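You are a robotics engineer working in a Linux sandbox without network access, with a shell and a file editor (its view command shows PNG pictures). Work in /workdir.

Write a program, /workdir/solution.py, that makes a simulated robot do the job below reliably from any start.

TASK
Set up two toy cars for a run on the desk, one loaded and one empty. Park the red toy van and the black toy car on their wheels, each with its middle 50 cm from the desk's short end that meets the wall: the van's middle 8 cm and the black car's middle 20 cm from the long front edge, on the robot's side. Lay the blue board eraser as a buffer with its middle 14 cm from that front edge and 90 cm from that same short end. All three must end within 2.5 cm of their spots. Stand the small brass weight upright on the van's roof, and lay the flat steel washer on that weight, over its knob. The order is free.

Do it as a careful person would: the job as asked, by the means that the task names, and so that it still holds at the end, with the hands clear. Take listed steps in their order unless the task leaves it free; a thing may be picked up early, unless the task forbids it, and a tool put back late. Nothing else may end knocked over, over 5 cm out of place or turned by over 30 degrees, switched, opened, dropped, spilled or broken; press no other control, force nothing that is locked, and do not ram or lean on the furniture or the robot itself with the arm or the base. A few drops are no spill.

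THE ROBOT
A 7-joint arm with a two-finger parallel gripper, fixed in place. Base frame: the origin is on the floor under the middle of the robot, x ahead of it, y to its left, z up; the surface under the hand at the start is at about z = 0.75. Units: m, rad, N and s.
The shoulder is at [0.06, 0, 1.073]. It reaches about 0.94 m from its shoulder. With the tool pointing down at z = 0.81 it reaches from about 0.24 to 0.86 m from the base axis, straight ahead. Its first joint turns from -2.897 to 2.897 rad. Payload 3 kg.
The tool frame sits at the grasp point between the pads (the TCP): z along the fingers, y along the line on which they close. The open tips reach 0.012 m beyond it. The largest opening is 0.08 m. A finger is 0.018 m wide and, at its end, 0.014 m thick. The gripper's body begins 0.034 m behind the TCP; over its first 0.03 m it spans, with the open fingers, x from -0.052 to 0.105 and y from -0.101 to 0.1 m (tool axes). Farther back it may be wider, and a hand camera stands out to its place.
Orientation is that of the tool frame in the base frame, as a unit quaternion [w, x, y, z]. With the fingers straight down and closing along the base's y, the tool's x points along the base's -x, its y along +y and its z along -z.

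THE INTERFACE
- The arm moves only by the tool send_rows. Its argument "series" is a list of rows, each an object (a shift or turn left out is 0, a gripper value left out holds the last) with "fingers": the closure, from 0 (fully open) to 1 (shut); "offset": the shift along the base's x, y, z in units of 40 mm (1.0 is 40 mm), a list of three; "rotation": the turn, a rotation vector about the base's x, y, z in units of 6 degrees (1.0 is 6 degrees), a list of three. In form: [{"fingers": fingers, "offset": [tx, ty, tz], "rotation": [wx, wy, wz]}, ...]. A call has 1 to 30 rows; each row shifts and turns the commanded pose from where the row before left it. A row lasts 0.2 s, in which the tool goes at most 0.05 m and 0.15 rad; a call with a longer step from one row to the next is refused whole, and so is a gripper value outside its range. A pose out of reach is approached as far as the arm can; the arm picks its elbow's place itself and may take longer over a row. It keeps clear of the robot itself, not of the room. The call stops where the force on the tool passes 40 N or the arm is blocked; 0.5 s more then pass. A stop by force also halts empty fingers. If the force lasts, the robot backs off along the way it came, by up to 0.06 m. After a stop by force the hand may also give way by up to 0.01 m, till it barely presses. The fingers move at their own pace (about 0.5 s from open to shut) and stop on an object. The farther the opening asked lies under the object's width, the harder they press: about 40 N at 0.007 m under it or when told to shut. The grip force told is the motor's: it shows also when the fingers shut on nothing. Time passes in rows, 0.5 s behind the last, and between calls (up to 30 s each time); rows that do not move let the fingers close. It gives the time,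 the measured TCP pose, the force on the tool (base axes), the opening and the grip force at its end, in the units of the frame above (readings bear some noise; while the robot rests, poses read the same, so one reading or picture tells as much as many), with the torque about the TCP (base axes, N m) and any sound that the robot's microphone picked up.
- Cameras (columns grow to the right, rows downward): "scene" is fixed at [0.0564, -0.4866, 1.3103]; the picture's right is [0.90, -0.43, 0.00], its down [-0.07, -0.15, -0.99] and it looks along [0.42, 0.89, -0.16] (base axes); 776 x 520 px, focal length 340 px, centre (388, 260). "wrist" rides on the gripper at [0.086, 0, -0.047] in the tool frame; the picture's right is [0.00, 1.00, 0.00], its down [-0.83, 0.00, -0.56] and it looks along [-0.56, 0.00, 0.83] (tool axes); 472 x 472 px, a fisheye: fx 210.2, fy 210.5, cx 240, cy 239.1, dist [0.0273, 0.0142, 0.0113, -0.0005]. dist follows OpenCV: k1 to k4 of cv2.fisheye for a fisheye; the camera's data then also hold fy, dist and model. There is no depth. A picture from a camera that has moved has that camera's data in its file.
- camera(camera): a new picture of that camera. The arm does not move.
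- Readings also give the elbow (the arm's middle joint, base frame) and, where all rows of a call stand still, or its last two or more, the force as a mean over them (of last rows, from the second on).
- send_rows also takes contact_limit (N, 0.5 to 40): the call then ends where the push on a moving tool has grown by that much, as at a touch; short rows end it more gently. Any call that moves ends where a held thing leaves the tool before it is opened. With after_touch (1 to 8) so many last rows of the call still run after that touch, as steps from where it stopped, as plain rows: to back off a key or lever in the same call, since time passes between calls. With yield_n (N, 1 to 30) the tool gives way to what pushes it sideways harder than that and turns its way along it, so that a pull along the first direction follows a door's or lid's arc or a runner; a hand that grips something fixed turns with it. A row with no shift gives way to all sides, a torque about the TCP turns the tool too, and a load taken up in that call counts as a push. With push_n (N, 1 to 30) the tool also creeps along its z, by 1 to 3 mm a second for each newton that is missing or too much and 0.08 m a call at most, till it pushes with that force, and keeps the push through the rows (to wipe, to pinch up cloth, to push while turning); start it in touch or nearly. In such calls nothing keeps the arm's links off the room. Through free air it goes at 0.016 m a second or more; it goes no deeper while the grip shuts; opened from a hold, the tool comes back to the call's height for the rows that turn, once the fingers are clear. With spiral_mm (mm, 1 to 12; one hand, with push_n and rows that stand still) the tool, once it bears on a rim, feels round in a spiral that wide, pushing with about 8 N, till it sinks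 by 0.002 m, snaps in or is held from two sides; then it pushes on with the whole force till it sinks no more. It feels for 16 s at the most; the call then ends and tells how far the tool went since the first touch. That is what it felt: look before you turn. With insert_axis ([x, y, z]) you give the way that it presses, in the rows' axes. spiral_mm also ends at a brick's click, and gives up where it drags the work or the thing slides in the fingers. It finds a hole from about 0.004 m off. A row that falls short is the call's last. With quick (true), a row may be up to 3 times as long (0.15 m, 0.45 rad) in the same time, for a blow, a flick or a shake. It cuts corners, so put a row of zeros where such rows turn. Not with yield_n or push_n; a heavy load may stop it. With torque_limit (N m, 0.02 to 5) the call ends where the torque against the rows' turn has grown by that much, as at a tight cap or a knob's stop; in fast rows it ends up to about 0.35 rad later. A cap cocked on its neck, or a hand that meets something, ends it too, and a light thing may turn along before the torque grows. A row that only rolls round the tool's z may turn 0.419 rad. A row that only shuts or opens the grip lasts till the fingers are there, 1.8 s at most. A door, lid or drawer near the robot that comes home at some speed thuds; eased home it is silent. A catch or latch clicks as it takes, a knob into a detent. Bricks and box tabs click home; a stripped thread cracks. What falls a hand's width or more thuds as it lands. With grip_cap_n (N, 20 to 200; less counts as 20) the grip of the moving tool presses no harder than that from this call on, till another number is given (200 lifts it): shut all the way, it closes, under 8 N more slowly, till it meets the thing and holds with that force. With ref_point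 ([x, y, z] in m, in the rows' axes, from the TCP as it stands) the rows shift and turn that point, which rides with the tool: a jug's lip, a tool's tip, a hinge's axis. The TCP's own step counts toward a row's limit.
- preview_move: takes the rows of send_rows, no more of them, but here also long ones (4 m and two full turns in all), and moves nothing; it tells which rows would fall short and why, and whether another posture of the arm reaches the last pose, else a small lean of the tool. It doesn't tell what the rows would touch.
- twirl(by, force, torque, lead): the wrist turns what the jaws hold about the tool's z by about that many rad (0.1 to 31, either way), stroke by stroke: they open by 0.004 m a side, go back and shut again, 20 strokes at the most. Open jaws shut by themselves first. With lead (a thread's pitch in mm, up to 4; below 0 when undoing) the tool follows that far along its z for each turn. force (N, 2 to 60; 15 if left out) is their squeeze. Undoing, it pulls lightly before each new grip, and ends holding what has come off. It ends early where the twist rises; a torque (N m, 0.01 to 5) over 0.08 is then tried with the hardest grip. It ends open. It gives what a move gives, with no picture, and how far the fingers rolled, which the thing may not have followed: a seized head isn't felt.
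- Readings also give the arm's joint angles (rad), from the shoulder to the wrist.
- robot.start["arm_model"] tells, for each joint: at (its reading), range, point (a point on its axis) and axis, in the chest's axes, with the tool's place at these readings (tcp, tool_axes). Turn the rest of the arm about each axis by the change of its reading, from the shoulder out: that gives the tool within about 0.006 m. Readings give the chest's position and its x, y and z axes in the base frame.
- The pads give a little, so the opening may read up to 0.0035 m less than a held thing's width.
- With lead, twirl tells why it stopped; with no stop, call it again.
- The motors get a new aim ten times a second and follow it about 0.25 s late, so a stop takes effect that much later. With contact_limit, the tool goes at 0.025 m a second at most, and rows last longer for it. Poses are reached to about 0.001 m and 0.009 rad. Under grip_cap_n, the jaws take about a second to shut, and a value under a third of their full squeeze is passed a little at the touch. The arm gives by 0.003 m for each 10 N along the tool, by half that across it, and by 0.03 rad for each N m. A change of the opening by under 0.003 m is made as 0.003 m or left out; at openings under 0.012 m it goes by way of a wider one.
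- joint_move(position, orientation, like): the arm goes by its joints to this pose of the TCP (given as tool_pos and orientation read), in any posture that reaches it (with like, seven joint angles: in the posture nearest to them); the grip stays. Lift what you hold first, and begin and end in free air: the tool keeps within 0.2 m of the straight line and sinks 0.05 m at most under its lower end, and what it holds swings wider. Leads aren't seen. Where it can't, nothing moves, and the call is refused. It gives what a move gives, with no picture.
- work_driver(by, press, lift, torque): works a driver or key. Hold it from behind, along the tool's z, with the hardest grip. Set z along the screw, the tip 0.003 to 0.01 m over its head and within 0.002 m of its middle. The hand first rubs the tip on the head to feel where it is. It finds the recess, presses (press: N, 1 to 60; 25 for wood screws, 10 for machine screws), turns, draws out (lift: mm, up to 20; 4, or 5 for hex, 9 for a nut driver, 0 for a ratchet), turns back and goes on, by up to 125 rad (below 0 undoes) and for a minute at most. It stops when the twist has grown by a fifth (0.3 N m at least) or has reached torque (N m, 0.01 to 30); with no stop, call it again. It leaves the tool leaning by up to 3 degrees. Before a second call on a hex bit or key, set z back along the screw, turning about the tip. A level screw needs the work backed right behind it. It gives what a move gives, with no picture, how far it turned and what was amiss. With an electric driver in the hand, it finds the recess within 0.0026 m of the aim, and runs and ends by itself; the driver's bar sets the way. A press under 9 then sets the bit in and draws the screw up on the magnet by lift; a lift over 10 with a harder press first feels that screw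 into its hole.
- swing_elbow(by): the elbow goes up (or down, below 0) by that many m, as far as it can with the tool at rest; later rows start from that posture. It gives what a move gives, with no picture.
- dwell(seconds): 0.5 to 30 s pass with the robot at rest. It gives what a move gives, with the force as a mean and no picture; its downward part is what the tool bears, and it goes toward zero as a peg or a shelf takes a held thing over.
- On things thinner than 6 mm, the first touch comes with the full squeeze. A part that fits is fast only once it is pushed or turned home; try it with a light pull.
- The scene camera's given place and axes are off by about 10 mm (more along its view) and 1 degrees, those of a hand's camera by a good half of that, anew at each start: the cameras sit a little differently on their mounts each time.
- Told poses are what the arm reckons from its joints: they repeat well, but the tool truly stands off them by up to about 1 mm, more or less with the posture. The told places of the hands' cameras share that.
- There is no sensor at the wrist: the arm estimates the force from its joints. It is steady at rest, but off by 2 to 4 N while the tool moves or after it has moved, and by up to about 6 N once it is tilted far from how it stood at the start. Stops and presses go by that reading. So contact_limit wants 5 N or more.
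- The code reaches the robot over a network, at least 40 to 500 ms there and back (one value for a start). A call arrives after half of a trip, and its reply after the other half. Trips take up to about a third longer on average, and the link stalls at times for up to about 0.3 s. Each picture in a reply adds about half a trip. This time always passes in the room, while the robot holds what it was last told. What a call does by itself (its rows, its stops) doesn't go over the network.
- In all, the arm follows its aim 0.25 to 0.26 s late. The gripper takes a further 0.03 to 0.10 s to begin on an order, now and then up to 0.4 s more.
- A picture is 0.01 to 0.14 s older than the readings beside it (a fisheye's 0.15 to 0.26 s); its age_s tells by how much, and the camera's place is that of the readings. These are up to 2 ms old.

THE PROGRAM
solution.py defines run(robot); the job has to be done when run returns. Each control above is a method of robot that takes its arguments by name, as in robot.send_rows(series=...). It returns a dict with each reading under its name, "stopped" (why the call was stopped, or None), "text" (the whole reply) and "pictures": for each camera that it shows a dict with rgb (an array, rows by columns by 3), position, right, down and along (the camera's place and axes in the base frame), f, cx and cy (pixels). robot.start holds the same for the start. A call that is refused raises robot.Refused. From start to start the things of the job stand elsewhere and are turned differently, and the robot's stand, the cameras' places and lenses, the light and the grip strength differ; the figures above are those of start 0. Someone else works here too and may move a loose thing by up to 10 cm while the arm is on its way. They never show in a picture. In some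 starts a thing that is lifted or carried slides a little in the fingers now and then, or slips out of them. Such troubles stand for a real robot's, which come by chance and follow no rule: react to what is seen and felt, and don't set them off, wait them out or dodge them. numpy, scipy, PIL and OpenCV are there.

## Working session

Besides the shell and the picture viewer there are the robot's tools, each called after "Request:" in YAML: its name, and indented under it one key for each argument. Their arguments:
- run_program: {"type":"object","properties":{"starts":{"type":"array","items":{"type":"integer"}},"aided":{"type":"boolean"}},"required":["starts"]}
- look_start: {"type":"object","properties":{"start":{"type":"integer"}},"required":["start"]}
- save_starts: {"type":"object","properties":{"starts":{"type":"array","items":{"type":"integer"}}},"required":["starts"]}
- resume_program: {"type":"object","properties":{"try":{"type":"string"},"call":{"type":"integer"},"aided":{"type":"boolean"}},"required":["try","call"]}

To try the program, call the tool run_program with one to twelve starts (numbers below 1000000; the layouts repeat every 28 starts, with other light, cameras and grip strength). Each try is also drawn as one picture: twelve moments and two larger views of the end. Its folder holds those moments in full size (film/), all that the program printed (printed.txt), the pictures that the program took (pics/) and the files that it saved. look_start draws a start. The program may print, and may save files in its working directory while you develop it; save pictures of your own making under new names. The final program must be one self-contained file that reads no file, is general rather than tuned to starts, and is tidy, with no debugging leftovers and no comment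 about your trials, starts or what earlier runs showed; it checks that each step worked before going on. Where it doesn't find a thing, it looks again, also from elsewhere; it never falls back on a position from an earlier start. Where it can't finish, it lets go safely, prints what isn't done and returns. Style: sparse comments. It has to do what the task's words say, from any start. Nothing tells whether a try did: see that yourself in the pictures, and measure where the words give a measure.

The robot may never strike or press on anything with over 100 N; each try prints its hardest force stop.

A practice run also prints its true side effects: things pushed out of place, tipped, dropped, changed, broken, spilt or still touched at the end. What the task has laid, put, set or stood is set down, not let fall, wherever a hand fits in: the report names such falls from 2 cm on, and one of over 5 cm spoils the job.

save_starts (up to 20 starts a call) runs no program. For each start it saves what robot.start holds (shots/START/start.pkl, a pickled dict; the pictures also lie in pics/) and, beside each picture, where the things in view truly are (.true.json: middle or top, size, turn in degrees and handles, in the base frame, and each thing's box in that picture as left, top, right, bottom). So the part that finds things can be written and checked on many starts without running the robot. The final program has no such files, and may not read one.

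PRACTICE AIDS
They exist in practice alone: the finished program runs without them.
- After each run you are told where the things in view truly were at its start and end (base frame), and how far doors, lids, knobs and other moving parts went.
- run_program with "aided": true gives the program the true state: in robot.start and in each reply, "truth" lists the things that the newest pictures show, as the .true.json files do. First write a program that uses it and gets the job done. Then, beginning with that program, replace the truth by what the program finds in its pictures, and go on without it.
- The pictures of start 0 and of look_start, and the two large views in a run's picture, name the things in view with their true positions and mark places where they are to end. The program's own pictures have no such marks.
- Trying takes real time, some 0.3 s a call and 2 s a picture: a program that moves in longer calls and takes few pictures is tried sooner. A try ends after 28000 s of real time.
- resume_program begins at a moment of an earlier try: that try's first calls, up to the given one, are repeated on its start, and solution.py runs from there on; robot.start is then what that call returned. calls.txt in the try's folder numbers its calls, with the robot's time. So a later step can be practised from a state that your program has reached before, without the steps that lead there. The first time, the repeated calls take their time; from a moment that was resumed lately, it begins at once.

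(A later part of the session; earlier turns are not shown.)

Request:
run_program:
  starts: [70029,70087,70667,70203,70261,70348,70406,70000,70145,70493,70580,70754]

```text
start 70029: the program ran to its end; ended at 751 s after 376 calls; force stops 0; side effects: none; picture: runs/049_start70029/film.png
truly, at the start (base frame, m): red toy van middle [0.559, 0.163, 0.764], turned 45.0 degrees; oak desk middle [0.787, 0.384, 0.375], turned 45.0 degrees; black toy car middle [0.827, 0.353, 0.762], turned -17.0 degrees; board eraser middle [0.39, 0.348, 0.764], turned 45.0 degrees; twenty gram weight middle [0.585, 0.378, 0.758], turned -83.0 degrees; washer middle [0.58, 0.106, 0.751], turned -51.0 degrees; microphone mute key middle [0.575, 0.511, 0.925], slid to -0.0 (shut 0.0, open 0.002); microphone head middle [0.575, 0.511, 0.87], turned to -0.0 degrees (shut 0.0, open 35.0); kit leaflet middle [0.478, 0.633, 0.751], its own corners [[0.489, 0.543, 0.75], [0.567, 0.614, 0.751], [0.468, 0.724, 0.75], [0.39, 0.653, 0.75]], 100% lying open; desk microphone middle [0.575, 0.511, 0.8], turned 45.0 degrees
truly, at the end (base frame, m): red toy van middle [0.284, 0.468, 0.764], turned -46.0 degrees; oak desk middle [0.787, 0.384, 0.375], turned 45.0 degrees; black toy car middle [0.892, 0.304, 0.762], turned -37.0 degrees; board eraser middle [0.609, 0.224, 0.764], turned 45.0 degrees; twenty gram weight middle [0.276, 0.475, 0.782], turned -88.0 degrees; washer middle [0.275, 0.475, 0.785], turned -79.0 degrees; microphone mute key middle [0.575, 0.511, 0.925], slid to -0.0 (shut 0.0, open 0.002); microphone head middle [0.575, 0.511, 0.87], turned to -0.0 degrees (shut 0.0, open 35.0); kit leaflet middle [0.478, 0.633, 0.751], its own corners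 [[0.489, 0.543, 0.75], [0.567, 0.614, 0.751], [0.468, 0.724, 0.75], [0.39, 0.653, 0.75]], 100% lying open; desk microphone middle [0.575, 0.511, 0.8], turned 45.0 degrees; phone home key middle [0.468, 0.751, 0.761], slid to -0.0 (shut 0.0, open 0.002); open bead bag middle [0.335, 0.853, 0.759]; top right desk drawer middle [0.508, 0.444, 0.614], slid to 0.0 (shut 0.0, open 0.4); pen middle [0.524, 0.781, 0.765], turned 48.0 degrees
truly, parts that move: microphone mute key slides from 0 (shut) to 2 (open) mm: -0 at the start, -0 to -0 on the way, -0 at the end; microphone head turns from 0 (shut) to 35 (open) degrees: -0 at the start, -0 to -0 on the way, -0 at the end; top left desk drawer slides from 0 (shut) to 400 (open) mm: 0 at the start, 0 to 0 on the way, 0 at the end; phone home key slides from 0 (shut) to 2 (open) mm: -0 at the start, -0 to -0 on the way, -0 at the end; monitor screen turns from 0 (shut) to 15 (open) degrees: -0 at the start, -0 to -0 on the way, -0 at the end; top right desk drawer slides from 0 (shut) to 400 (open) mm: 0 at the start, 0 to 0 on the way, 0 at the end; red van front left wheel turns from 0 (shut) to 360 (open) degrees: 0 at the start, 0 to 30.8 on the way, 30.8 at the end; red van rear left wheel turns from 0 (shut) to 360 (open) degrees: 0 at the start, -5 to 0 on the way, -5 at the end
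black car: it slipped from the fingers
black car: there is no room to take the black car
black car: there is no room to take the black car
black car: there is no room to take the black car
black car: there is no room to take the black car
black car: there is no room to take the black car
black car: there is no room to take the black car
black car: there is no room to take the black car
black car: there is no room to take the black car
black car: there is no room to take the black car
washer: it slipped from the fingers
washer: it slipped from the fingers
Not done: black car

start 70087: the program ran to its end; ended at 521 s after 241 calls; force stops 0; side effects: none; picture: runs/049_start70087/film.png
truly, at the start (base frame, m): red toy van middle [0.556, 0.085, 0.764], turned 45.0 degrees; oak desk middle [0.752, 0.278, 0.375], turned 45.0 degrees; black toy car middle [0.792, 0.247, 0.762], turned -17.0 degrees; board eraser middle [0.512, 0.163, 0.764], turned 45.0 degrees; twenty gram weight middle [0.481, 0.085, 0.758], turned -55.0 degrees; washer middle [0.663, -0.049, 0.751], turned 169.0 degrees; soft measuring tape middle [0.811, -0.168, 0.757], its own corners [[0.785, -0.189, 0.751], [1.014, -0.372, 0.75], [1.026, -0.362, 0.75], [0.785, -0.189, 0.767]], 57% lying open
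truly, at the end (base frame, m): red toy van middle [0.249, 0.361, 0.764], turned -46.0 degrees; oak desk middle [0.752, 0.278, 0.375], turned 45.0 degrees; black toy car middle [0.335, 0.446, 0.762], turned -45.0 degrees; twenty gram weight middle [0.241, 0.37, 0.782], turned -55.0 degrees; washer middle [0.24, 0.372, 0.785], turned 172.0 degrees; microphone mute key middle [0.54, 0.405, 0.925], slid to -0.0 (shut 0.0, open 0.002); microphone head middle [0.54, 0.405, 0.87], turned to -0.0 degrees (shut 0.0, open 35.0); kit leaflet middle [0.443, 0.528, 0.751], its own corners [[0.453, 0.437, 0.75], [0.531, 0.508, 0.751], [0.432, 0.618, 0.75], [0.354, 0.547, 0.75]], 100% lying open; desk microphone middle [0.54, 0.405, 0.8], turned 45.0 degrees; open bead bag middle [0.3, 0.747, 0.759]; pen middle [0.489, 0.675, 0.765], turned 48.0 degrees; top right desk drawer middle [0.472, 0.338, 0.614], slid to 0.0 (shut 0.0, open 0.4); top left desk drawer middle [0.165, 0.645, 0.614], slid to 0.0 (shut 0.0, open 0.4)
truly, parts that move: red van rear right wheel turns from 0 (shut) to 360 (open) degrees: 0 at the start, 0 to 0.6 on the way, 0.6 at the end; red van front right wheel turns from 0 (shut) to 360 (open) degrees: 0 at the start, 0 to 2.4 on the way, 2.4 at the end; top left desk drawer slides from 0 (shut) to 400 (open) mm: 0 at the start, 0 to 0 on the way, 0 at the end; microphone mute key slides from 0 (shut) to 2 (open) mm: -0 at the start, -0 to -0 on the way, -0 at the end; microphone head turns from 0 (shut) to 35 (open) degrees: -0 at the start, -0 to -0 on the way, -0 at the end; phone home key slides from 0 (shut) to 2 (open) mm: -0 at the start, -0 to -0 on the way, -0 at the end; monitor screen turns from 0 (shut) to 15 (open) degrees: -0 at the start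, -0 to -0 on the way, -0 at the end; top right desk drawer slides from 0 (shut) to 400 (open) mm: 0 at the start, 0 to 0 on the way, 0 at the end
Done.

start 70667: the program ran to its end; ended at 868 s after 360 calls; force stops 0; side effects: none; picture: runs/049_start70667/film.png
truly, at the start (base frame, m): red toy van middle [0.578, 0.172, 0.764], turned 45.0 degrees; oak desk middle [0.752, 0.349, 0.375], turned 45.0 degrees; black toy car middle [0.792, 0.318, 0.762], turned -17.0 degrees; board eraser middle [0.448, 0.317, 0.764], turned 45.0 degrees; twenty gram weight middle [0.566, 0.292, 0.758], turned 119.0 degrees; washer middle [0.544, 0.058, 0.751], turned 118.0 degrees; microphone mute key middle [0.54, 0.476, 0.925], slid to -0.0 (shut 0.0, open 0.002); microphone head middle [0.54, 0.476, 0.87], turned to -0.0 degrees (shut 0.0, open 35.0); portable drive middle [0.707, 0.3, 0.761], turned 124.0 degrees; blue toy car middle [0.649, 0.384, 0.762], turned -56.0 degrees; desk microphone middle [0.54, 0.476, 0.8], turned 45.0 degrees
truly, at the end (base frame, m): red toy van middle [0.248, 0.433, 0.764], turned -45.0 degrees; oak desk middle [0.752, 0.349, 0.375], turned 45.0 degrees; black toy car middle [0.334, 0.516, 0.762], turned -45.0 degrees; board eraser middle [0.572, 0.188, 0.764], turned 45.0 degrees; twenty gram weight middle [0.24, 0.44, 0.782], turned 119.0 degrees; washer middle [0.238, 0.439, 0.785], turned 120.0 degrees; black car front right wheel middle [0.344, 0.492, 0.756], turned to -1.8 degrees (shut 0.0, open 360.0); microphone head middle [0.54, 0.476, 0.87], turned to -0.0 degrees (shut 0.0, open 35.0); kit leaflet middle [0.443, 0.598, 0.751], its own corners [[0.453, 0.508, 0.75], [0.531, 0.578, 0.751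], [0.432, 0.688, 0.75], [0.354, 0.618, 0.75]], 100% lying open; desk microphone middle [0.54, 0.476, 0.8], turned 45.0 degrees; phone home key middle [0.433, 0.716, 0.761], slid to -0.0 (shut 0.0, open 0.002); open bead bag middle [0.3, 0.818, 0.759]; top right desk drawer middle [0.472, 0.408, 0.614], slid to 0.0 (shut 0.0, open 0.4); pen middle [0.489, 0.746, 0.765], turned 48.0 degrees
truly, parts that move: microphone mute key slides from 0 (shut) to 2 (open) mm: -0 at the start, -0 to -0 on the way, -0 at the end; microphone head turns from 0 (shut) to 35 (open) degrees: -0 at the start, -0 to -0 on the way, -0 at the end; phone home key slides from 0 (shut) to 2 (open) mm: -0 at the start, -0 to -0 on the way, -0 at the end; top left desk drawer slides from 0 (shut) to 400 (open) mm: 0 at the start, 0 to 0 on the way, 0 at the end; monitor screen turns from 0 (shut) to 15 (open) degrees: -0 at the start, -0 to -0 on the way, -0 at the end; top right desk drawer slides from 0 (shut) to 400 (open) mm: 0 at the start, 0 to 0 on the way, 0 at the end; red van rear left wheel turns from 0 (shut) to 360 (open) degrees: 0 at the start, -562.8 to 0 on the way, -562.8 at the end; red van front left wheel turns from 0 (shut) to 360 (open) degrees: 0 at the start, -172 to 0 on the way, -26.5 at the end
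red van: it slipped from the fingers
red van: it slipped from the fingers
washer: it slipped from the fingers
Done.

start 70203: the program ran to its end; ended at 577 s after 282 calls; force stops 0; side effects: none; picture: runs/049_start70203/film.png
truly, at the start (base frame, m): red toy van middle [0.541, 0.091, 0.764], turned 45.0 degrees; oak desk middle [0.717, 0.313, 0.375], turned 45.0 degrees; black toy car middle [0.757, 0.283, 0.762], turned -17.0 degrees; board eraser middle [0.373, 0.215, 0.764], turned 45.0 degrees; twenty gram weight middle [0.441, 0.29, 0.758], turned -151.0 degrees; washer middle [0.566, 0.027, 0.751], turned 159.0 degrees; microphone mute key middle [0.504, 0.44, 0.925], slid to -0.0 (shut 0.0, open 0.002); microphone head middle [0.504, 0.44, 0.87], turned to -0.0 degrees (shut 0.0, open 35.0); kit leaflet middle [0.407, 0.563, 0.751], its own corners [[0.418, 0.473, 0.75], [0.496, 0.543, 0.751], [0.397, 0.653, 0.75], [0.319, 0.583, 0.75]], 100% lying open; desk microphone middle [0.504, 0.44, 0.8], turned 45.0 degrees; top right desk drawer middle [0.437, 0.373, 0.614], slid to 0.0 (shut 0.0, open 0.4); pen middle [0.453, 0.711, 0.765], turned 48.0 degrees; open bead bag middle [0.265, 0.782, 0.759]; blue toy car middle [0.614, 0.349, 0.762], turned -56.0 degrees; microphone cord middle [0.582, 0.574, 0.781]
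truly, at the end (base frame, m): red toy van middle [0.214, 0.396, 0.764], turned -46.0 degrees; oak desk middle [0.717, 0.313, 0.375], turned 45.0 degrees; black toy car middle [0.3, 0.481, 0.762], turned -45.0 degrees; board eraser middle [0.538, 0.154, 0.764], turned 44.0 degrees; twenty gram weight middle [0.206, 0.406, 0.782], turned -148.0 degrees; washer middle [0.204, 0.407, 0.785], turned 169.0 degrees; microphone mute key middle [0.504, 0.44, 0.925], slid to -0.0 (shut 0.0, open 0.002); microphone head middle [0.504, 0.44, 0.87], turned to -0.0 degrees (shut 0.0, open 35.0); kit leaflet middle [0.407, 0.563, 0.751], its own corners [[0.418, 0.473, 0.75], [0.496, 0.543, 0.751], [0.397, 0.653, 0.75], [0.319, 0.583, 0.75]], 100% lying open; desk microphone middle [0.504, 0.44, 0.8], turned 45.0 degrees; phone home key middle [0.398, 0.68, 0.761], slid to -0.0 (shut 0.0, open 0.002); open bead bag middle [0.265, 0.782, 0.759]; top right desk drawer middle [0.437, 0.373, 0.614], slid to 0.0 (shut 0.0, open 0.4); pen middle [0.453, 0.711, 0.765], turned 48.0 degrees
truly, parts that move: microphone mute key slides from 0 (shut) to 2 (open) mm: -0 at the start, -0 to -0 on the way, -0 at the end; microphone head turns from 0 (shut) to 35 (open) degrees: -0 at the start, -0 to -0 on the way, -0 at the end; top right desk drawer slides from 0 (shut) to 400 (open) mm: 0 at the start, 0 to 0 on the way, 0 at the end; top left desk drawer slides from 0 (shut) to 400 (open) mm: 0 at the start, 0 to 0 on the way, 0 at the end; phone home key slides from 0 (shut) to 2 (open) mm: -0 at the start, -0 to -0 on the way, -0 at the end; monitor screen turns from 0 (shut) to 15 (open) degrees: -0 at the start, -0 to -0 on the way, -0 at the end; red van front left wheel turns from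 0 (shut) to 360 (open) degrees: 0 at the start, 0 to 4.1 on the way, 2.2 at the end; red van rear left wheel turns from 0 (shut) to 360 (open) degrees: 0 at the start, -2.7 to 0 on the way, -2.7 at the end
Done.

start 70261: the program ran to its end; ended at 733 s after 352 calls; force stops 1, the hardest at 40 N; side effects: none; picture: runs/049_start70261/film.png
truly, at the start (base frame, m): red toy van middle [0.569, 0.17, 0.764], turned 45.0 degrees; oak desk middle [0.787, 0.384, 0.375], turned 45.0 degrees; black toy car middle [0.827, 0.353, 0.762], turned -17.0 degrees; board eraser middle [0.484, 0.351, 0.764], turned 45.0 degrees; twenty gram weight middle [0.409, 0.361, 0.758], turned 116.0 degrees; washer middle [0.497, 0.242, 0.751], turned 117.0 degrees; portable drive middle [0.742, 0.335, 0.761], turned 124.0 degrees; soft measuring tape middle [0.847, -0.062, 0.757], its own corners [[0.821, -0.083, 0.751], [1.049, -0.266, 0.75], [1.062, -0.257, 0.75], [0.82, -0.083, 0.767]], 57% lying open; blue toy car middle [0.685, 0.42, 0.762], turned -56.0 degrees; blue car rear right wheel middle [0.664, 0.433, 0.756], turned to 2.1 degrees (shut 0.0, open 360.0)
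truly, at the end (base frame, m): red toy van middle [0.283, 0.467, 0.764], turned -46.0 degrees; oak desk middle [0.787, 0.384, 0.375], turned 45.0 degrees; black toy car middle [0.37, 0.552, 0.762], turned -46.0 degrees; board eraser middle [0.607, 0.225, 0.764], turned 45.0 degrees; twenty gram weight middle [0.276, 0.476, 0.782], turned 115.0 degrees; washer middle [0.275, 0.477, 0.785], turned 119.0 degrees; microphone head middle [0.575, 0.511, 0.87], turned to -0.0 degrees (shut 0.0, open 35.0); kit leaflet middle [0.478, 0.633, 0.751], its own corners [[0.489, 0.543, 0.75], [0.567, 0.614, 0.751], [0.468, 0.724, 0.75], [0.39, 0.653, 0.75]], 100% lying open; desk microphone middle [0.575, 0.511, 0.8], turned 45.0 degrees; phone home key middle [0.468, 0.751, 0.761], slid to -0.0 (shut 0.0, open 0.002); open bead bag middle [0.335, 0.853, 0.759]; top right desk drawer middle [0.508, 0.444, 0.614], slid to 0.0 (shut 0.0, open 0.4); pen middle [0.524, 0.781, 0.765], turned 48.0 degrees; top left desk drawer middle [0.201, 0.751, 0.614], slid to 0.0 (shut 0.0, open 0.4)
truly, parts that move: blue car rear right wheel turns from 0 (shut) to 360 (open) degrees: 2.1 at the start, 2.1 to 2.1 on the way, 2.1 at the end; microphone head turns from 0 (shut) to 35 (open) degrees: -0 at the start, -0 to -0 on the way, -0 at the end; top left desk drawer slides from 0 (shut) to 400 (open) mm: 0 at the start, 0 to 0 on the way, 0 at the end; phone home key slides from 0 (shut) to 2 (open) mm: -0 at the start, -0 to -0 on the way, -0 at the end; monitor screen turns from 0 (shut) to 15 (open) degrees: -0 at the start, -0 to -0 on the way, -0 at the end; top right desk drawer slides from 0 (shut) to 400 (open) mm: 0 at the start, 0 to 0 on the way, 0 at the end; microphone mute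 key slides from 0 (shut) to 2 (open) mm: -0 at the start, -0 to -0 on the way, -0 at the end; red van front left wheel turns from 0 (shut) to 360 (open) degrees: 0 at the start, 0 to 476.6 on the way, 476.6 at the end
red van: it slipped from the fingers
red van: it slipped from the fingers
red van: it slipped from the fingers
washer: the fingers did not get the washer
Done.

start 70348: the program ran to its end; ended at 603 s after 259 calls; force stops 0; side effects: none; picture: runs/049_start70348/film.png
truly, at the start (base frame, m): red toy van middle [0.656, 0.235, 0.764], turned 45.0 degrees; oak desk middle [0.787, 0.384, 0.375], turned 45.0 degrees; black toy car middle [0.827, 0.353, 0.762], turned -17.0 degrees; board eraser middle [0.455, 0.317, 0.764], turned 45.0 degrees; twenty gram weight middle [0.61, 0.426, 0.758], turned 77.0 degrees; washer middle [0.574, 0.141, 0.751], turned 51.0 degrees; microphone mute key middle [0.575, 0.511, 0.925], slid to -0.0 (shut 0.0, open 0.002); microphone head middle [0.575, 0.511, 0.87], turned to -0.0 degrees (shut 0.0, open 35.0); portable drive middle [0.742, 0.335, 0.761], turned 124.0 degrees; blue toy car middle [0.685, 0.42, 0.762], turned -56.0 degrees; desk microphone middle [0.575, 0.511, 0.8], turned 45.0 degrees; top right desk drawer middle [0.508, 0.444, 0.614], slid to 0.0 (shut 0.0, open 0.4); white bottle cap middle [0.69, 0.548, 0.76], turned 45.0 degrees
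truly, at the end (base frame, m): red toy van middle [0.286, 0.469, 0.764], turned -45.0 degrees; oak desk middle [0.787, 0.384, 0.375], turned 45.0 degrees; black toy car middle [0.369, 0.551, 0.762], turned -46.0 degrees; twenty gram weight middle [0.277, 0.476, 0.782], turned 32.0 degrees; washer middle [0.276, 0.477, 0.785], turned 52.0 degrees; microphone mute key middle [0.575, 0.511, 0.925], slid to -0.0 (shut 0.0, open 0.002); microphone head middle [0.575, 0.511, 0.87], turned to -0.0 degrees (shut 0.0, open 35.0); kit leaflet middle [0.478, 0.633, 0.751], its own corners [[0.489, 0.543, 0.75], [0.567, 0.614, 0.751], [0.468, 0.724, 0.75], [0.39, 0.653, 0.75]], 100% lying open; desk microphone middle [0.575, 0.511, 0.8], turned 45.0 degrees; phone home key middle [0.468, 0.751, 0.761], slid to -0.0 (shut 0.0, open 0.002); open bead bag middle [0.335, 0.853, 0.759]; top right desk drawer middle [0.508, 0.444, 0.614], slid to 0.0 (shut 0.0, open 0.4); pen middle [0.524, 0.781, 0.765], turned 48.0 degrees
truly, parts that move: microphone mute key slides from 0 (shut) to 2 (open) mm: -0 at the start, -0 to -0 on the way, -0 at the end; microphone head turns from 0 (shut) to 35 (open) degrees: -0 at the start, -0 to -0 on the way, -0 at the end; top right desk drawer slides from 0 (shut) to 400 (open) mm: 0 at the start, 0 to 0 on the way, 0 at the end; top left desk drawer slides from 0 (shut) to 400 (open) mm: 0 at the start, 0 to 0 on the way, 0 at the end; phone home key slides from 0 (shut) to 2 (open) mm: -0 at the start, -0 to -0 on the way, -0 at the end; red van rear left wheel turns from 0 (shut) to 360 (open) degrees: 0 at the start, -6.4 to 0 on the way, -6.4 at the end; red van front left wheel turns from 0 (shut) to 360 (open) degrees: 0 at the start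, 0 to 4.5 on the way, 0.5 at the end; monitor power key slides from 0 (shut) to 2 (open) mm: -0 at the start, -0 to -0 on the way, -0 at the end
Done.

start 70406: the program ran to its end; ended at 629 s after 274 calls; force stops 0; side effects: none; picture: runs/049_start70406/film.png
truly, at the start (base frame, m): red toy van middle [0.633, 0.224, 0.764], turned 45.0 degrees; oak desk middle [0.752, 0.349, 0.375], turned 45.0 degrees; black toy car middle [0.792, 0.318, 0.762], turned -17.0 degrees; board eraser middle [0.387, 0.421, 0.764], turned 45.0 degrees; twenty gram weight middle [0.402, 0.368, 0.758], turned 74.0 degrees; washer middle [0.724, -0.115, 0.751], turned 107.0 degrees; microphone mute key middle [0.54, 0.476, 0.925], slid to -0.0 (shut 0.0, open 0.002); microphone head middle [0.54, 0.476, 0.87], turned to -0.0 degrees (shut 0.0, open 35.0); desk microphone middle [0.54, 0.476, 0.8], turned 45.0 degrees; blue toy car middle [0.649, 0.384, 0.762], turned -56.0 degrees; portable drive middle [0.706, 0.3, 0.761], turned 124.0 degrees; white bottle cap middle [0.654, 0.513, 0.76], turned 45.0 degrees
truly, at the end (base frame, m): red toy van middle [0.247, 0.431, 0.764], turned -46.0 degrees; oak desk middle [0.752, 0.349, 0.375], turned 45.0 degrees; black toy car middle [0.336, 0.514, 0.762], turned -45.0 degrees; board eraser middle [0.575, 0.189, 0.764], turned 45.0 degrees; twenty gram weight middle [0.239, 0.441, 0.782], turned 73.0 degrees; washer middle [0.238, 0.442, 0.785], turned 120.0 degrees; microphone head middle [0.54, 0.476, 0.87], turned to -0.0 degrees (shut 0.0, open 35.0); kit leaflet middle [0.443, 0.598, 0.751], its own corners [[0.453, 0.508, 0.75], [0.531, 0.578, 0.751], [0.432, 0.688, 0.75], [0.354, 0.618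, 0.75]], 100% lying open; desk microphone middle [0.54, 0.476, 0.8], turned 45.0 degrees; phone home key middle [0.433, 0.716, 0.761], slid to -0.0 (shut 0.0, open 0.002); open bead bag middle [0.3, 0.818, 0.759]; top right desk drawer middle [0.472, 0.408, 0.614], slid to 0.0 (shut 0.0, open 0.4); pen middle [0.489, 0.746, 0.765], turned 48.0 degrees; top left desk drawer middle [0.165, 0.715, 0.614], slid to 0.0 (shut 0.0, open 0.4)
truly, parts that move: microphone mute key slides from 0 (shut) to 2 (open) mm: -0 at the start, -0 to -0 on the way, -0 at the end; microphone head turns from 0 (shut) to 35 (open) degrees: -0 at the start, -0 to -0 on the way, -0 at the end; phone home key slides from 0 (shut) to 2 (open) mm: -0 at the start, -0 to -0 on the way, -0 at the end; top left desk drawer slides from 0 (shut) to 400 (open) mm: 0 at the start, 0 to 0 on the way, 0 at the end; monitor screen turns from 0 (shut) to 15 (open) degrees: -0 at the start, -0 to -0 on the way, -0 at the end; top right desk drawer slides from 0 (shut) to 400 (open) mm: 0 at the start, 0 to 0 on the way, 0 at the end; red van rear left wheel turns from 0 (shut) to 360 (open) degrees: 0 at the start, -26.2 to 0 on the way, -26.2 at the end; red van front left wheel turns from 0 (shut) to 360 (open) degrees: 0 at the start, -16.9 to 0 on the way, -16.9 at the end
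Done.

start 70000: the program ran to its end; ended at 473 s after 221 calls; force stops 0; side effects: none; picture: runs/049_start70000/film.png
truly, at the start (base frame, m): red toy van middle [0.663, 0.165, 0.764], turned 45.0 degrees; oak desk middle [0.787, 0.313, 0.375], turned 45.0 degrees; black toy car middle [0.833, 0.302, 0.762], turned -17.0 degrees; board eraser middle [0.54, 0.136, 0.764], turned 45.0 degrees; twenty gram weight middle [0.575, 0.04, 0.758], turned 24.0 degrees; washer middle [0.719, -0.035, 0.751], turned -76.0 degrees; microphone head middle [0.575, 0.44, 0.87], turned to -0.0 degrees (shut 0.0, open 35.0); desk microphone middle [0.575, 0.44, 0.8], turned 45.0 degrees; blue toy car middle [0.685, 0.349, 0.762], turned -56.0 degrees; kit leaflet middle [0.478, 0.563, 0.751], its own corners [[0.489, 0.473, 0.75], [0.567, 0.543, 0.751], [0.468, 0.653, 0.75], [0.39, 0.583, 0.75]], 100% lying open; portable drive middle [0.742, 0.265, 0.761], turned 124.0 degrees; top right desk drawer middle [0.508, 0.373, 0.614], slid to 0.0 (shut 0.0, open 0.4); white bottle cap middle [0.69, 0.477, 0.76], turned 45.0 degrees; microphone cord middle [0.653, 0.574, 0.781]
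truly, at the end (base frame, m): red toy van middle [0.292, 0.396, 0.764], turned -35.0 degrees; oak desk middle [0.787, 0.313, 0.375], turned 45.0 degrees; black toy car middle [0.37, 0.48, 0.762], turned -45.0 degrees; board eraser middle [0.61, 0.153, 0.764], turned 45.0 degrees; twenty gram weight middle [0.283, 0.403, 0.782], turned 34.0 degrees; washer middle [0.282, 0.404, 0.785], turned -21.0 degrees; black car front right wheel middle [0.38, 0.456, 0.756], turned to -1.9 degrees (shut 0.0, open 360.0); microphone head middle [0.575, 0.44, 0.87], turned to -0.0 degrees (shut 0.0, open 35.0); kit leaflet middle [0.478, 0.563, 0.751], its own corners [[0.489, 0.473, 0.75], [0.567, 0.543, 0.751], [0.468, 0.653, 0.75], [0.39, 0.583, 0.75]], 100% lying open; desk microphone middle [0.575, 0.44, 0.8], turned 45.0 degrees; phone home key middle [0.468, 0.68, 0.761], slid to -0.0 (shut 0.0, open 0.002); open bead bag middle [0.335, 0.782, 0.759]; top right desk drawer middle [0.508, 0.373, 0.614], slid to 0.0 (shut 0.0, open 0.4); pen middle [0.524, 0.711, 0.765], turned 48.0 degrees
truly, parts that move: microphone head turns from 0 (shut) to 35 (open) degrees: -0 at the start, -0 to -0 on the way, -0 at the end; top right desk drawer slides from 0 (shut) to 400 (open) mm: 0 at the start, 0 to 0 on the way, 0 at the end; top left desk drawer slides from 0 (shut) to 400 (open) mm: 0 at the start, 0 to 0 on the way, 0 at the end; phone home key slides from 0 (shut) to 2 (open) mm: -0 at the start, -0 to -0 on the way, -0 at the end; monitor screen turns from 0 (shut) to 15 (open) degrees: -0 at the start, -0 to -0 on the way, -0 at the end; red van rear left wheel turns from 0 (shut) to 360 (open) degrees: 0 at the start, -637.8 to 0 on the way, -634.4 at the end; red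 van front left wheel turns from 0 (shut) to 360 (open) degrees: 0 at the start, -86.6 to 0 on the way, -83.2 at the end; microphone mute key slides from 0 (shut) to 2 (open) mm: -0 at the start, -0 to -0 on the way, -0 at the end
red van: it slipped from the fingers
eraser: it slipped from the fingers
Done.

start 70145: the program ran to its end; ended at 850 s after 364 calls; force stops 0; side effects: none; picture: runs/049_start70145/film.png
truly, at the start (base frame, m): red toy van middle [0.643, 0.223, 0.764], turned 45.0 degrees; oak desk middle [0.752, 0.349, 0.375], turned 45.0 degrees; black toy car middle [0.792, 0.318, 0.762], turned -17.0 degrees; board eraser middle [0.383, 0.423, 0.764], turned 45.0 degrees; twenty gram weight middle [0.523, 0.393, 0.758], turned -150.0 degrees; washer middle [0.647, 0.005, 0.751], turned -27.0 degrees; microphone mute key middle [0.54, 0.476, 0.925], slid to -0.0 (shut 0.0, open 0.002); microphone head middle [0.54, 0.476, 0.87], turned to -0.0 degrees (shut 0.0, open 35.0); desk microphone middle [0.54, 0.476, 0.8], turned 45.0 degrees; kit leaflet middle [0.443, 0.598, 0.751], its own corners [[0.453, 0.508, 0.75], [0.531, 0.578, 0.751], [0.432, 0.688, 0.75], [0.354, 0.618, 0.75]], 100% lying open; blue toy car middle [0.649, 0.384, 0.762], turned -56.0 degrees; white bottle cap middle [0.654, 0.513, 0.76], turned 45.0 degrees; microphone cord middle [0.617, 0.61, 0.781]; portable drive middle [0.706, 0.3, 0.761], turned 124.0 degrees; top right desk drawer middle [0.472, 0.408, 0.614], slid to 0.0 (shut 0.0, open 0.4); paper scrap middle [0.663, 0.592, 0.751], its own corners [[0.644, 0.561, 0.751], [0.698, 0.586, 0.751], [0.681, 0.623, 0.751], [0.627, 0.597, 0.75]], 100% lying open
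truly, at the end (base frame, m): red toy van middle [0.248, 0.432, 0.764], turned -45.0 degrees; oak desk middle [0.752, 0.349, 0.375], turned 45.0 degrees; black toy car middle [0.33, 0.511, 0.762], turned -31.0 degrees; board eraser middle [0.573, 0.19, 0.764], turned 45.0 degrees; twenty gram weight middle [0.238, 0.44, 0.782], turned -176.0 degrees; washer middle [0.238, 0.44, 0.785], turned -30.0 degrees; black car front right wheel middle [0.345, 0.491, 0.756], turned to 1216.9 degrees (shut 0.0, open 360.0); microphone head middle [0.54, 0.476, 0.87], turned to -0.0 degrees (shut 0.0, open 35.0); kit leaflet middle [0.443, 0.598, 0.751], its own corners [[0.453, 0.508, 0.75], [0.531, 0.578, 0.751], [0.432, 0.688, 0.75], [0.354, 0.618, 0.75]], 100% lying open; desk microphone middle [0.54, 0.476, 0.8], turned 45.0 degrees; phone home key middle [0.433, 0.716, 0.761], slid to -0.0 (shut 0.0, open 0.002); open bead bag middle [0.3, 0.818, 0.759]; top right desk drawer middle [0.472, 0.408, 0.614], slid to 0.0 (shut 0.0, open 0.4); pen middle [0.489, 0.746, 0.765], turned 48.0 degrees
truly, parts that move: microphone mute key slides from 0 (shut) to 2 (open) mm: -0 at the start, -0 to -0 on the way, -0 at the end; microphone head turns from 0 (shut) to 35 (open) degrees: -0 at the start, -0 to -0 on the way, -0 at the end; top right desk drawer slides from 0 (shut) to 400 (open) mm: 0 at the start, 0 to 0 on the way, 0 at the end; phone home key slides from 0 (shut) to 2 (open) mm: -0 at the start, -0 to -0 on the way, -0 at the end; top left desk drawer slides from 0 (shut) to 400 (open) mm: 0 at the start, 0 to 0 on the way, 0 at the end; monitor screen turns from 0 (shut) to 15 (open) degrees: -0 at the start, -0 to -0 on the way, -0 at the end; red van rear left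 wheel turns from 0 (shut) to 360 (open) degrees: 0 at the start, -2.2 to 0 on the way, -2.2 at the end; monitor power key slides from 0 (shut) to 2 (open) mm: -0 at the start, -0 to -0 on the way, -0 at the end
black car: it slipped from the fingers
black car: it slipped from the fingers
black car: it slipped from the fingers
brass weight: it slipped from the fingers
Done.

start 70493: the program ran to its end; ended at 570 s after 270 calls; force stops 0; side effects: none; picture: runs/049_start70493/film.png
truly, at the start (base frame, m): red toy van middle [0.593, 0.251, 0.764], turned 45.0 degrees; oak desk middle [0.717, 0.384, 0.375], turned 45.0 degrees; black toy car middle [0.757, 0.353, 0.762], turned -17.0 degrees; board eraser middle [0.35, 0.289, 0.764], turned 45.0 degrees; twenty gram weight middle [0.45, 0.298, 0.758], turned -34.0 degrees; washer middle [0.598, 0.044, 0.751], turned -23.0 degrees; microphone mute key middle [0.504, 0.511, 0.925], slid to -0.0 (shut 0.0, open 0.002); microphone head middle [0.504, 0.511, 0.87], turned to -0.0 degrees (shut 0.0, open 35.0); blue toy car middle [0.614, 0.42, 0.762], turned -56.0 degrees; desk microphone middle [0.504, 0.511, 0.8], turned 45.0 degrees; portable drive middle [0.671, 0.335, 0.761], turned 124.0 degrees
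truly, at the end (base frame, m): red toy van middle [0.213, 0.467, 0.764], turned -45.0 degrees; oak desk middle [0.717, 0.384, 0.375], turned 45.0 degrees; black toy car middle [0.299, 0.552, 0.762], turned -45.0 degrees; board eraser middle [0.538, 0.226, 0.764], turned 45.0 degrees; twenty gram weight middle [0.205, 0.473, 0.782], turned -36.0 degrees; washer middle [0.205, 0.474, 0.785], turned -29.0 degrees; black car front right wheel middle [0.309, 0.528, 0.756], turned to -4.9 degrees (shut 0.0, open 360.0); microphone head middle [0.504, 0.511, 0.87], turned to -0.0 degrees (shut 0.0, open 35.0); kit leaflet middle [0.407, 0.633, 0.751], its own corners [[0.418, 0.543, 0.75], [0.496, 0.614, 0.751], [0.397, 0.724, 0.75], [0.319, 0.653, 0.75]], 100% lying open; desk microphone middle [0.504, 0.511, 0.8], turned 45.0 degrees; phone home key middle [0.398, 0.751, 0.761], slid to -0.0 (shut 0.0, open 0.002); open bead bag middle [0.265, 0.853, 0.759]; top right desk drawer middle [0.437, 0.444, 0.614], slid to 0.0 (shut 0.0, open 0.4); pen middle [0.453, 0.781, 0.765], turned 48.0 degrees
truly, parts that move: microphone mute key slides from 0 (shut) to 2 (open) mm: -0 at the start, -0 to -0 on the way, -0 at the end; microphone head turns from 0 (shut) to 35 (open) degrees: -0 at the start, -0 to -0 on the way, -0 at the end; phone home key slides from 0 (shut) to 2 (open) mm: -0 at the start, -0 to -0 on the way, -0 at the end; top left desk drawer slides from 0 (shut) to 400 (open) mm: 0 at the start, 0 to 0 on the way, 0 at the end; monitor screen turns from 0 (shut) to 15 (open) degrees: -0 at the start, -0 to -0 on the way, -0 at the end; top right desk drawer slides from 0 (shut) to 400 (open) mm: 0 at the start, 0 to 0 on the way, 0 at the end; red van rear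 left wheel turns from 0 (shut) to 360 (open) degrees: 0 at the start, -4 to 0 on the way, -4 at the end; monitor power key slides from 0 (shut) to 2 (open) mm: -0 at the start, -0 to -0 on the way, -0 at the end
brass weight: the brass weight has moved
Done.

start 70580: the program ran to its end; ended at 592 s after 278 calls; force stops 0; side effects: none; picture: runs/049_start70580/film.png
truly, at the start (base frame, m): red toy van middle [0.561, 0.212, 0.764], turned 45.0 degrees; oak desk middle [0.752, 0.42, 0.375], turned 45.0 degrees; black toy car middle [0.792, 0.389, 0.762], turned -17.0 degrees; board eraser middle [0.379, 0.468, 0.764], turned 45.0 degrees; twenty gram weight middle [0.376, 0.362, 0.758], turned -49.0 degrees; washer middle [0.664, 0.161, 0.751], turned 144.0 degrees; soft measuring tape middle [0.811, -0.026, 0.757], its own corners [[0.785, -0.047, 0.751], [1.014, -0.231, 0.75], [1.026, -0.221, 0.75], [0.785, -0.047, 0.767]], 57% lying open
truly, at the end (base frame, m): red toy van middle [0.245, 0.505, 0.764], turned -46.0 degrees; oak desk middle [0.752, 0.42, 0.375], turned 45.0 degrees; black toy car middle [0.334, 0.586, 0.762], turned -45.0 degrees; board eraser middle [0.573, 0.26, 0.764], turned 45.0 degrees; twenty gram weight middle [0.237, 0.515, 0.782], turned -51.0 degrees; washer middle [0.238, 0.517, 0.785], turned 144.0 degrees; black car front right wheel middle [0.343, 0.562, 0.756], turned to 0.5 degrees (shut 0.0, open 360.0); microphone head middle [0.54, 0.547, 0.87], turned to -0.0 degrees (shut 0.0, open 35.0); kit leaflet middle [0.443, 0.669, 0.751], its own corners [[0.453, 0.579, 0.75], [0.531, 0.649, 0.751], [0.432, 0.759, 0.75], [0.354, 0.689, 0.75]], 100% lying open; desk microphone middle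 [0.54, 0.547, 0.8], turned 45.0 degrees; phone home key middle [0.433, 0.786, 0.761], slid to -0.0 (shut 0.0, open 0.002); open bead bag middle [0.3, 0.889, 0.759]; pen middle [0.489, 0.817, 0.765], turned 48.0 degrees; top right desk drawer middle [0.472, 0.479, 0.614], slid to 0.0 (shut 0.0, open 0.4); top left desk drawer middle [0.165, 0.786, 0.614], slid to 0.0 (shut 0.0, open 0.4)
truly, parts that move: microphone head turns from 0 (shut) to 35 (open) degrees: -0 at the start, -0 to -0 on the way, -0 at the end; top left desk drawer slides from 0 (shut) to 400 (open) mm: 0 at the start, 0 to 0 on the way, 0 at the end; phone home key slides from 0 (shut) to 2 (open) mm: -0 at the start, -0 to -0 on the way, -0 at the end; monitor screen turns from 0 (shut) to 15 (open) degrees: -0 at the start, -0 to -0 on the way, -0 at the end; top right desk drawer slides from 0 (shut) to 400 (open) mm: 0 at the start, 0 to 0 on the way, 0 at the end; red van front left wheel turns from 0 (shut) to 360 (open) degrees: 0 at the start, -6.5 to 1.1 on the way, 1.1 at the end; red van rear left wheel turns from 0 (shut) to 360 (open) degrees: 0 at the start, -86.5 to 0 on the way, -78.9 at the end; microphone mute key slides from 0 (shut) to 2 (open) mm: -0 at the start, -0 to -0 on the way, -0 at the end
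washer: it slipped from the fingers
Done.

start 70754: the program ran to its end; ended at 551 s after 254 calls; force stops 0; side effects: none; picture: runs/049_start70754/film.png
truly, at the start (base frame, m): red toy van middle [0.552, 0.177, 0.764], turned 45.0 degrees; oak desk middle [0.681, 0.349, 0.375], turned 45.0 degrees; black toy car middle [0.721, 0.318, 0.762], turned -17.0 degrees; board eraser middle [0.442, 0.272, 0.764], turned 45.0 degrees; twenty gram weight middle [0.345, 0.42, 0.758], turned -141.0 degrees; washer middle [0.58, 0.056, 0.751], turned -160.0 degrees; microphone mute key middle [0.469, 0.476, 0.925], slid to -0.0 (shut 0.0, open 0.002); microphone head middle [0.469, 0.476, 0.87], turned to -0.0 degrees (shut 0.0, open 35.0); kit leaflet middle [0.372, 0.598, 0.751], its own corners [[0.383, 0.508, 0.75], [0.461, 0.578, 0.751], [0.362, 0.688, 0.75], [0.284, 0.618, 0.75]], 100% lying open; desk microphone middle [0.469, 0.476, 0.8], turned 45.0 degrees
truly, at the end (base frame, m): red toy van middle [0.178, 0.431, 0.764], turned -45.0 degrees; oak desk middle [0.681, 0.349, 0.375], turned 45.0 degrees; black toy car middle [0.264, 0.516, 0.762], turned -45.0 degrees; board eraser middle [0.503, 0.189, 0.764], turned 45.0 degrees; twenty gram weight middle [0.171, 0.441, 0.782], turned -141.0 degrees; washer middle [0.17, 0.442, 0.785], turned -160.0 degrees; black car front right wheel middle [0.273, 0.492, 0.756], turned to -3.9 degrees (shut 0.0, open 360.0); microphone mute key middle [0.469, 0.476, 0.925], slid to -0.0 (shut 0.0, open 0.002); microphone head middle [0.469, 0.476, 0.87], turned to -0.0 degrees (shut 0.0, open 35.0); kit leaflet middle [0.372, 0.598, 0.751], its own corners [[0.383, 0.508, 0.75],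 [0.461, 0.578, 0.751], [0.362, 0.688, 0.75], [0.284, 0.618, 0.75]], 100% lying open; desk microphone middle [0.469, 0.476, 0.8], turned 45.0 degrees; phone home key middle [0.362, 0.716, 0.761], slid to -0.0 (shut 0.0, open 0.002); open bead bag middle [0.229, 0.818, 0.759]; top right desk drawer middle [0.402, 0.408, 0.614], slid to 0.0 (shut 0.0, open 0.4); pen middle [0.418, 0.746, 0.765], turned 48.0 degrees
truly, parts that move: microphone mute key slides from 0 (shut) to 2 (open) mm: -0 at the start, -0 to -0 on the way, -0 at the end; microphone head turns from 0 (shut) to 35 (open) degrees: -0 at the start, -0 to -0 on the way, -0 at the end; phone home key slides from 0 (shut) to 2 (open) mm: -0 at the start, -0 to -0 on the way, -0 at the end; top left desk drawer slides from 0 (shut) to 400 (open) mm: 0 at the start, 0 to 0 on the way, 0 at the end; monitor screen turns from 0 (shut) to 15 (open) degrees: -0 at the start, -0 to -0 on the way, -0 at the end; top right desk drawer slides from 0 (shut) to 400 (open) mm: 0 at the start, 0 to 0 on the way, 0 at the end; red van rear left wheel turns from 0 (shut) to 360 (open) degrees: 0 at the start, 0 to 1.2 on the way, 1.2 at the end; monitor power key slides from 0 (shut) to 2 (open) mm: -0 at the start, -0 to -0 on the way, -0 at the end
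eraser: the eraser has moved
Done.
```

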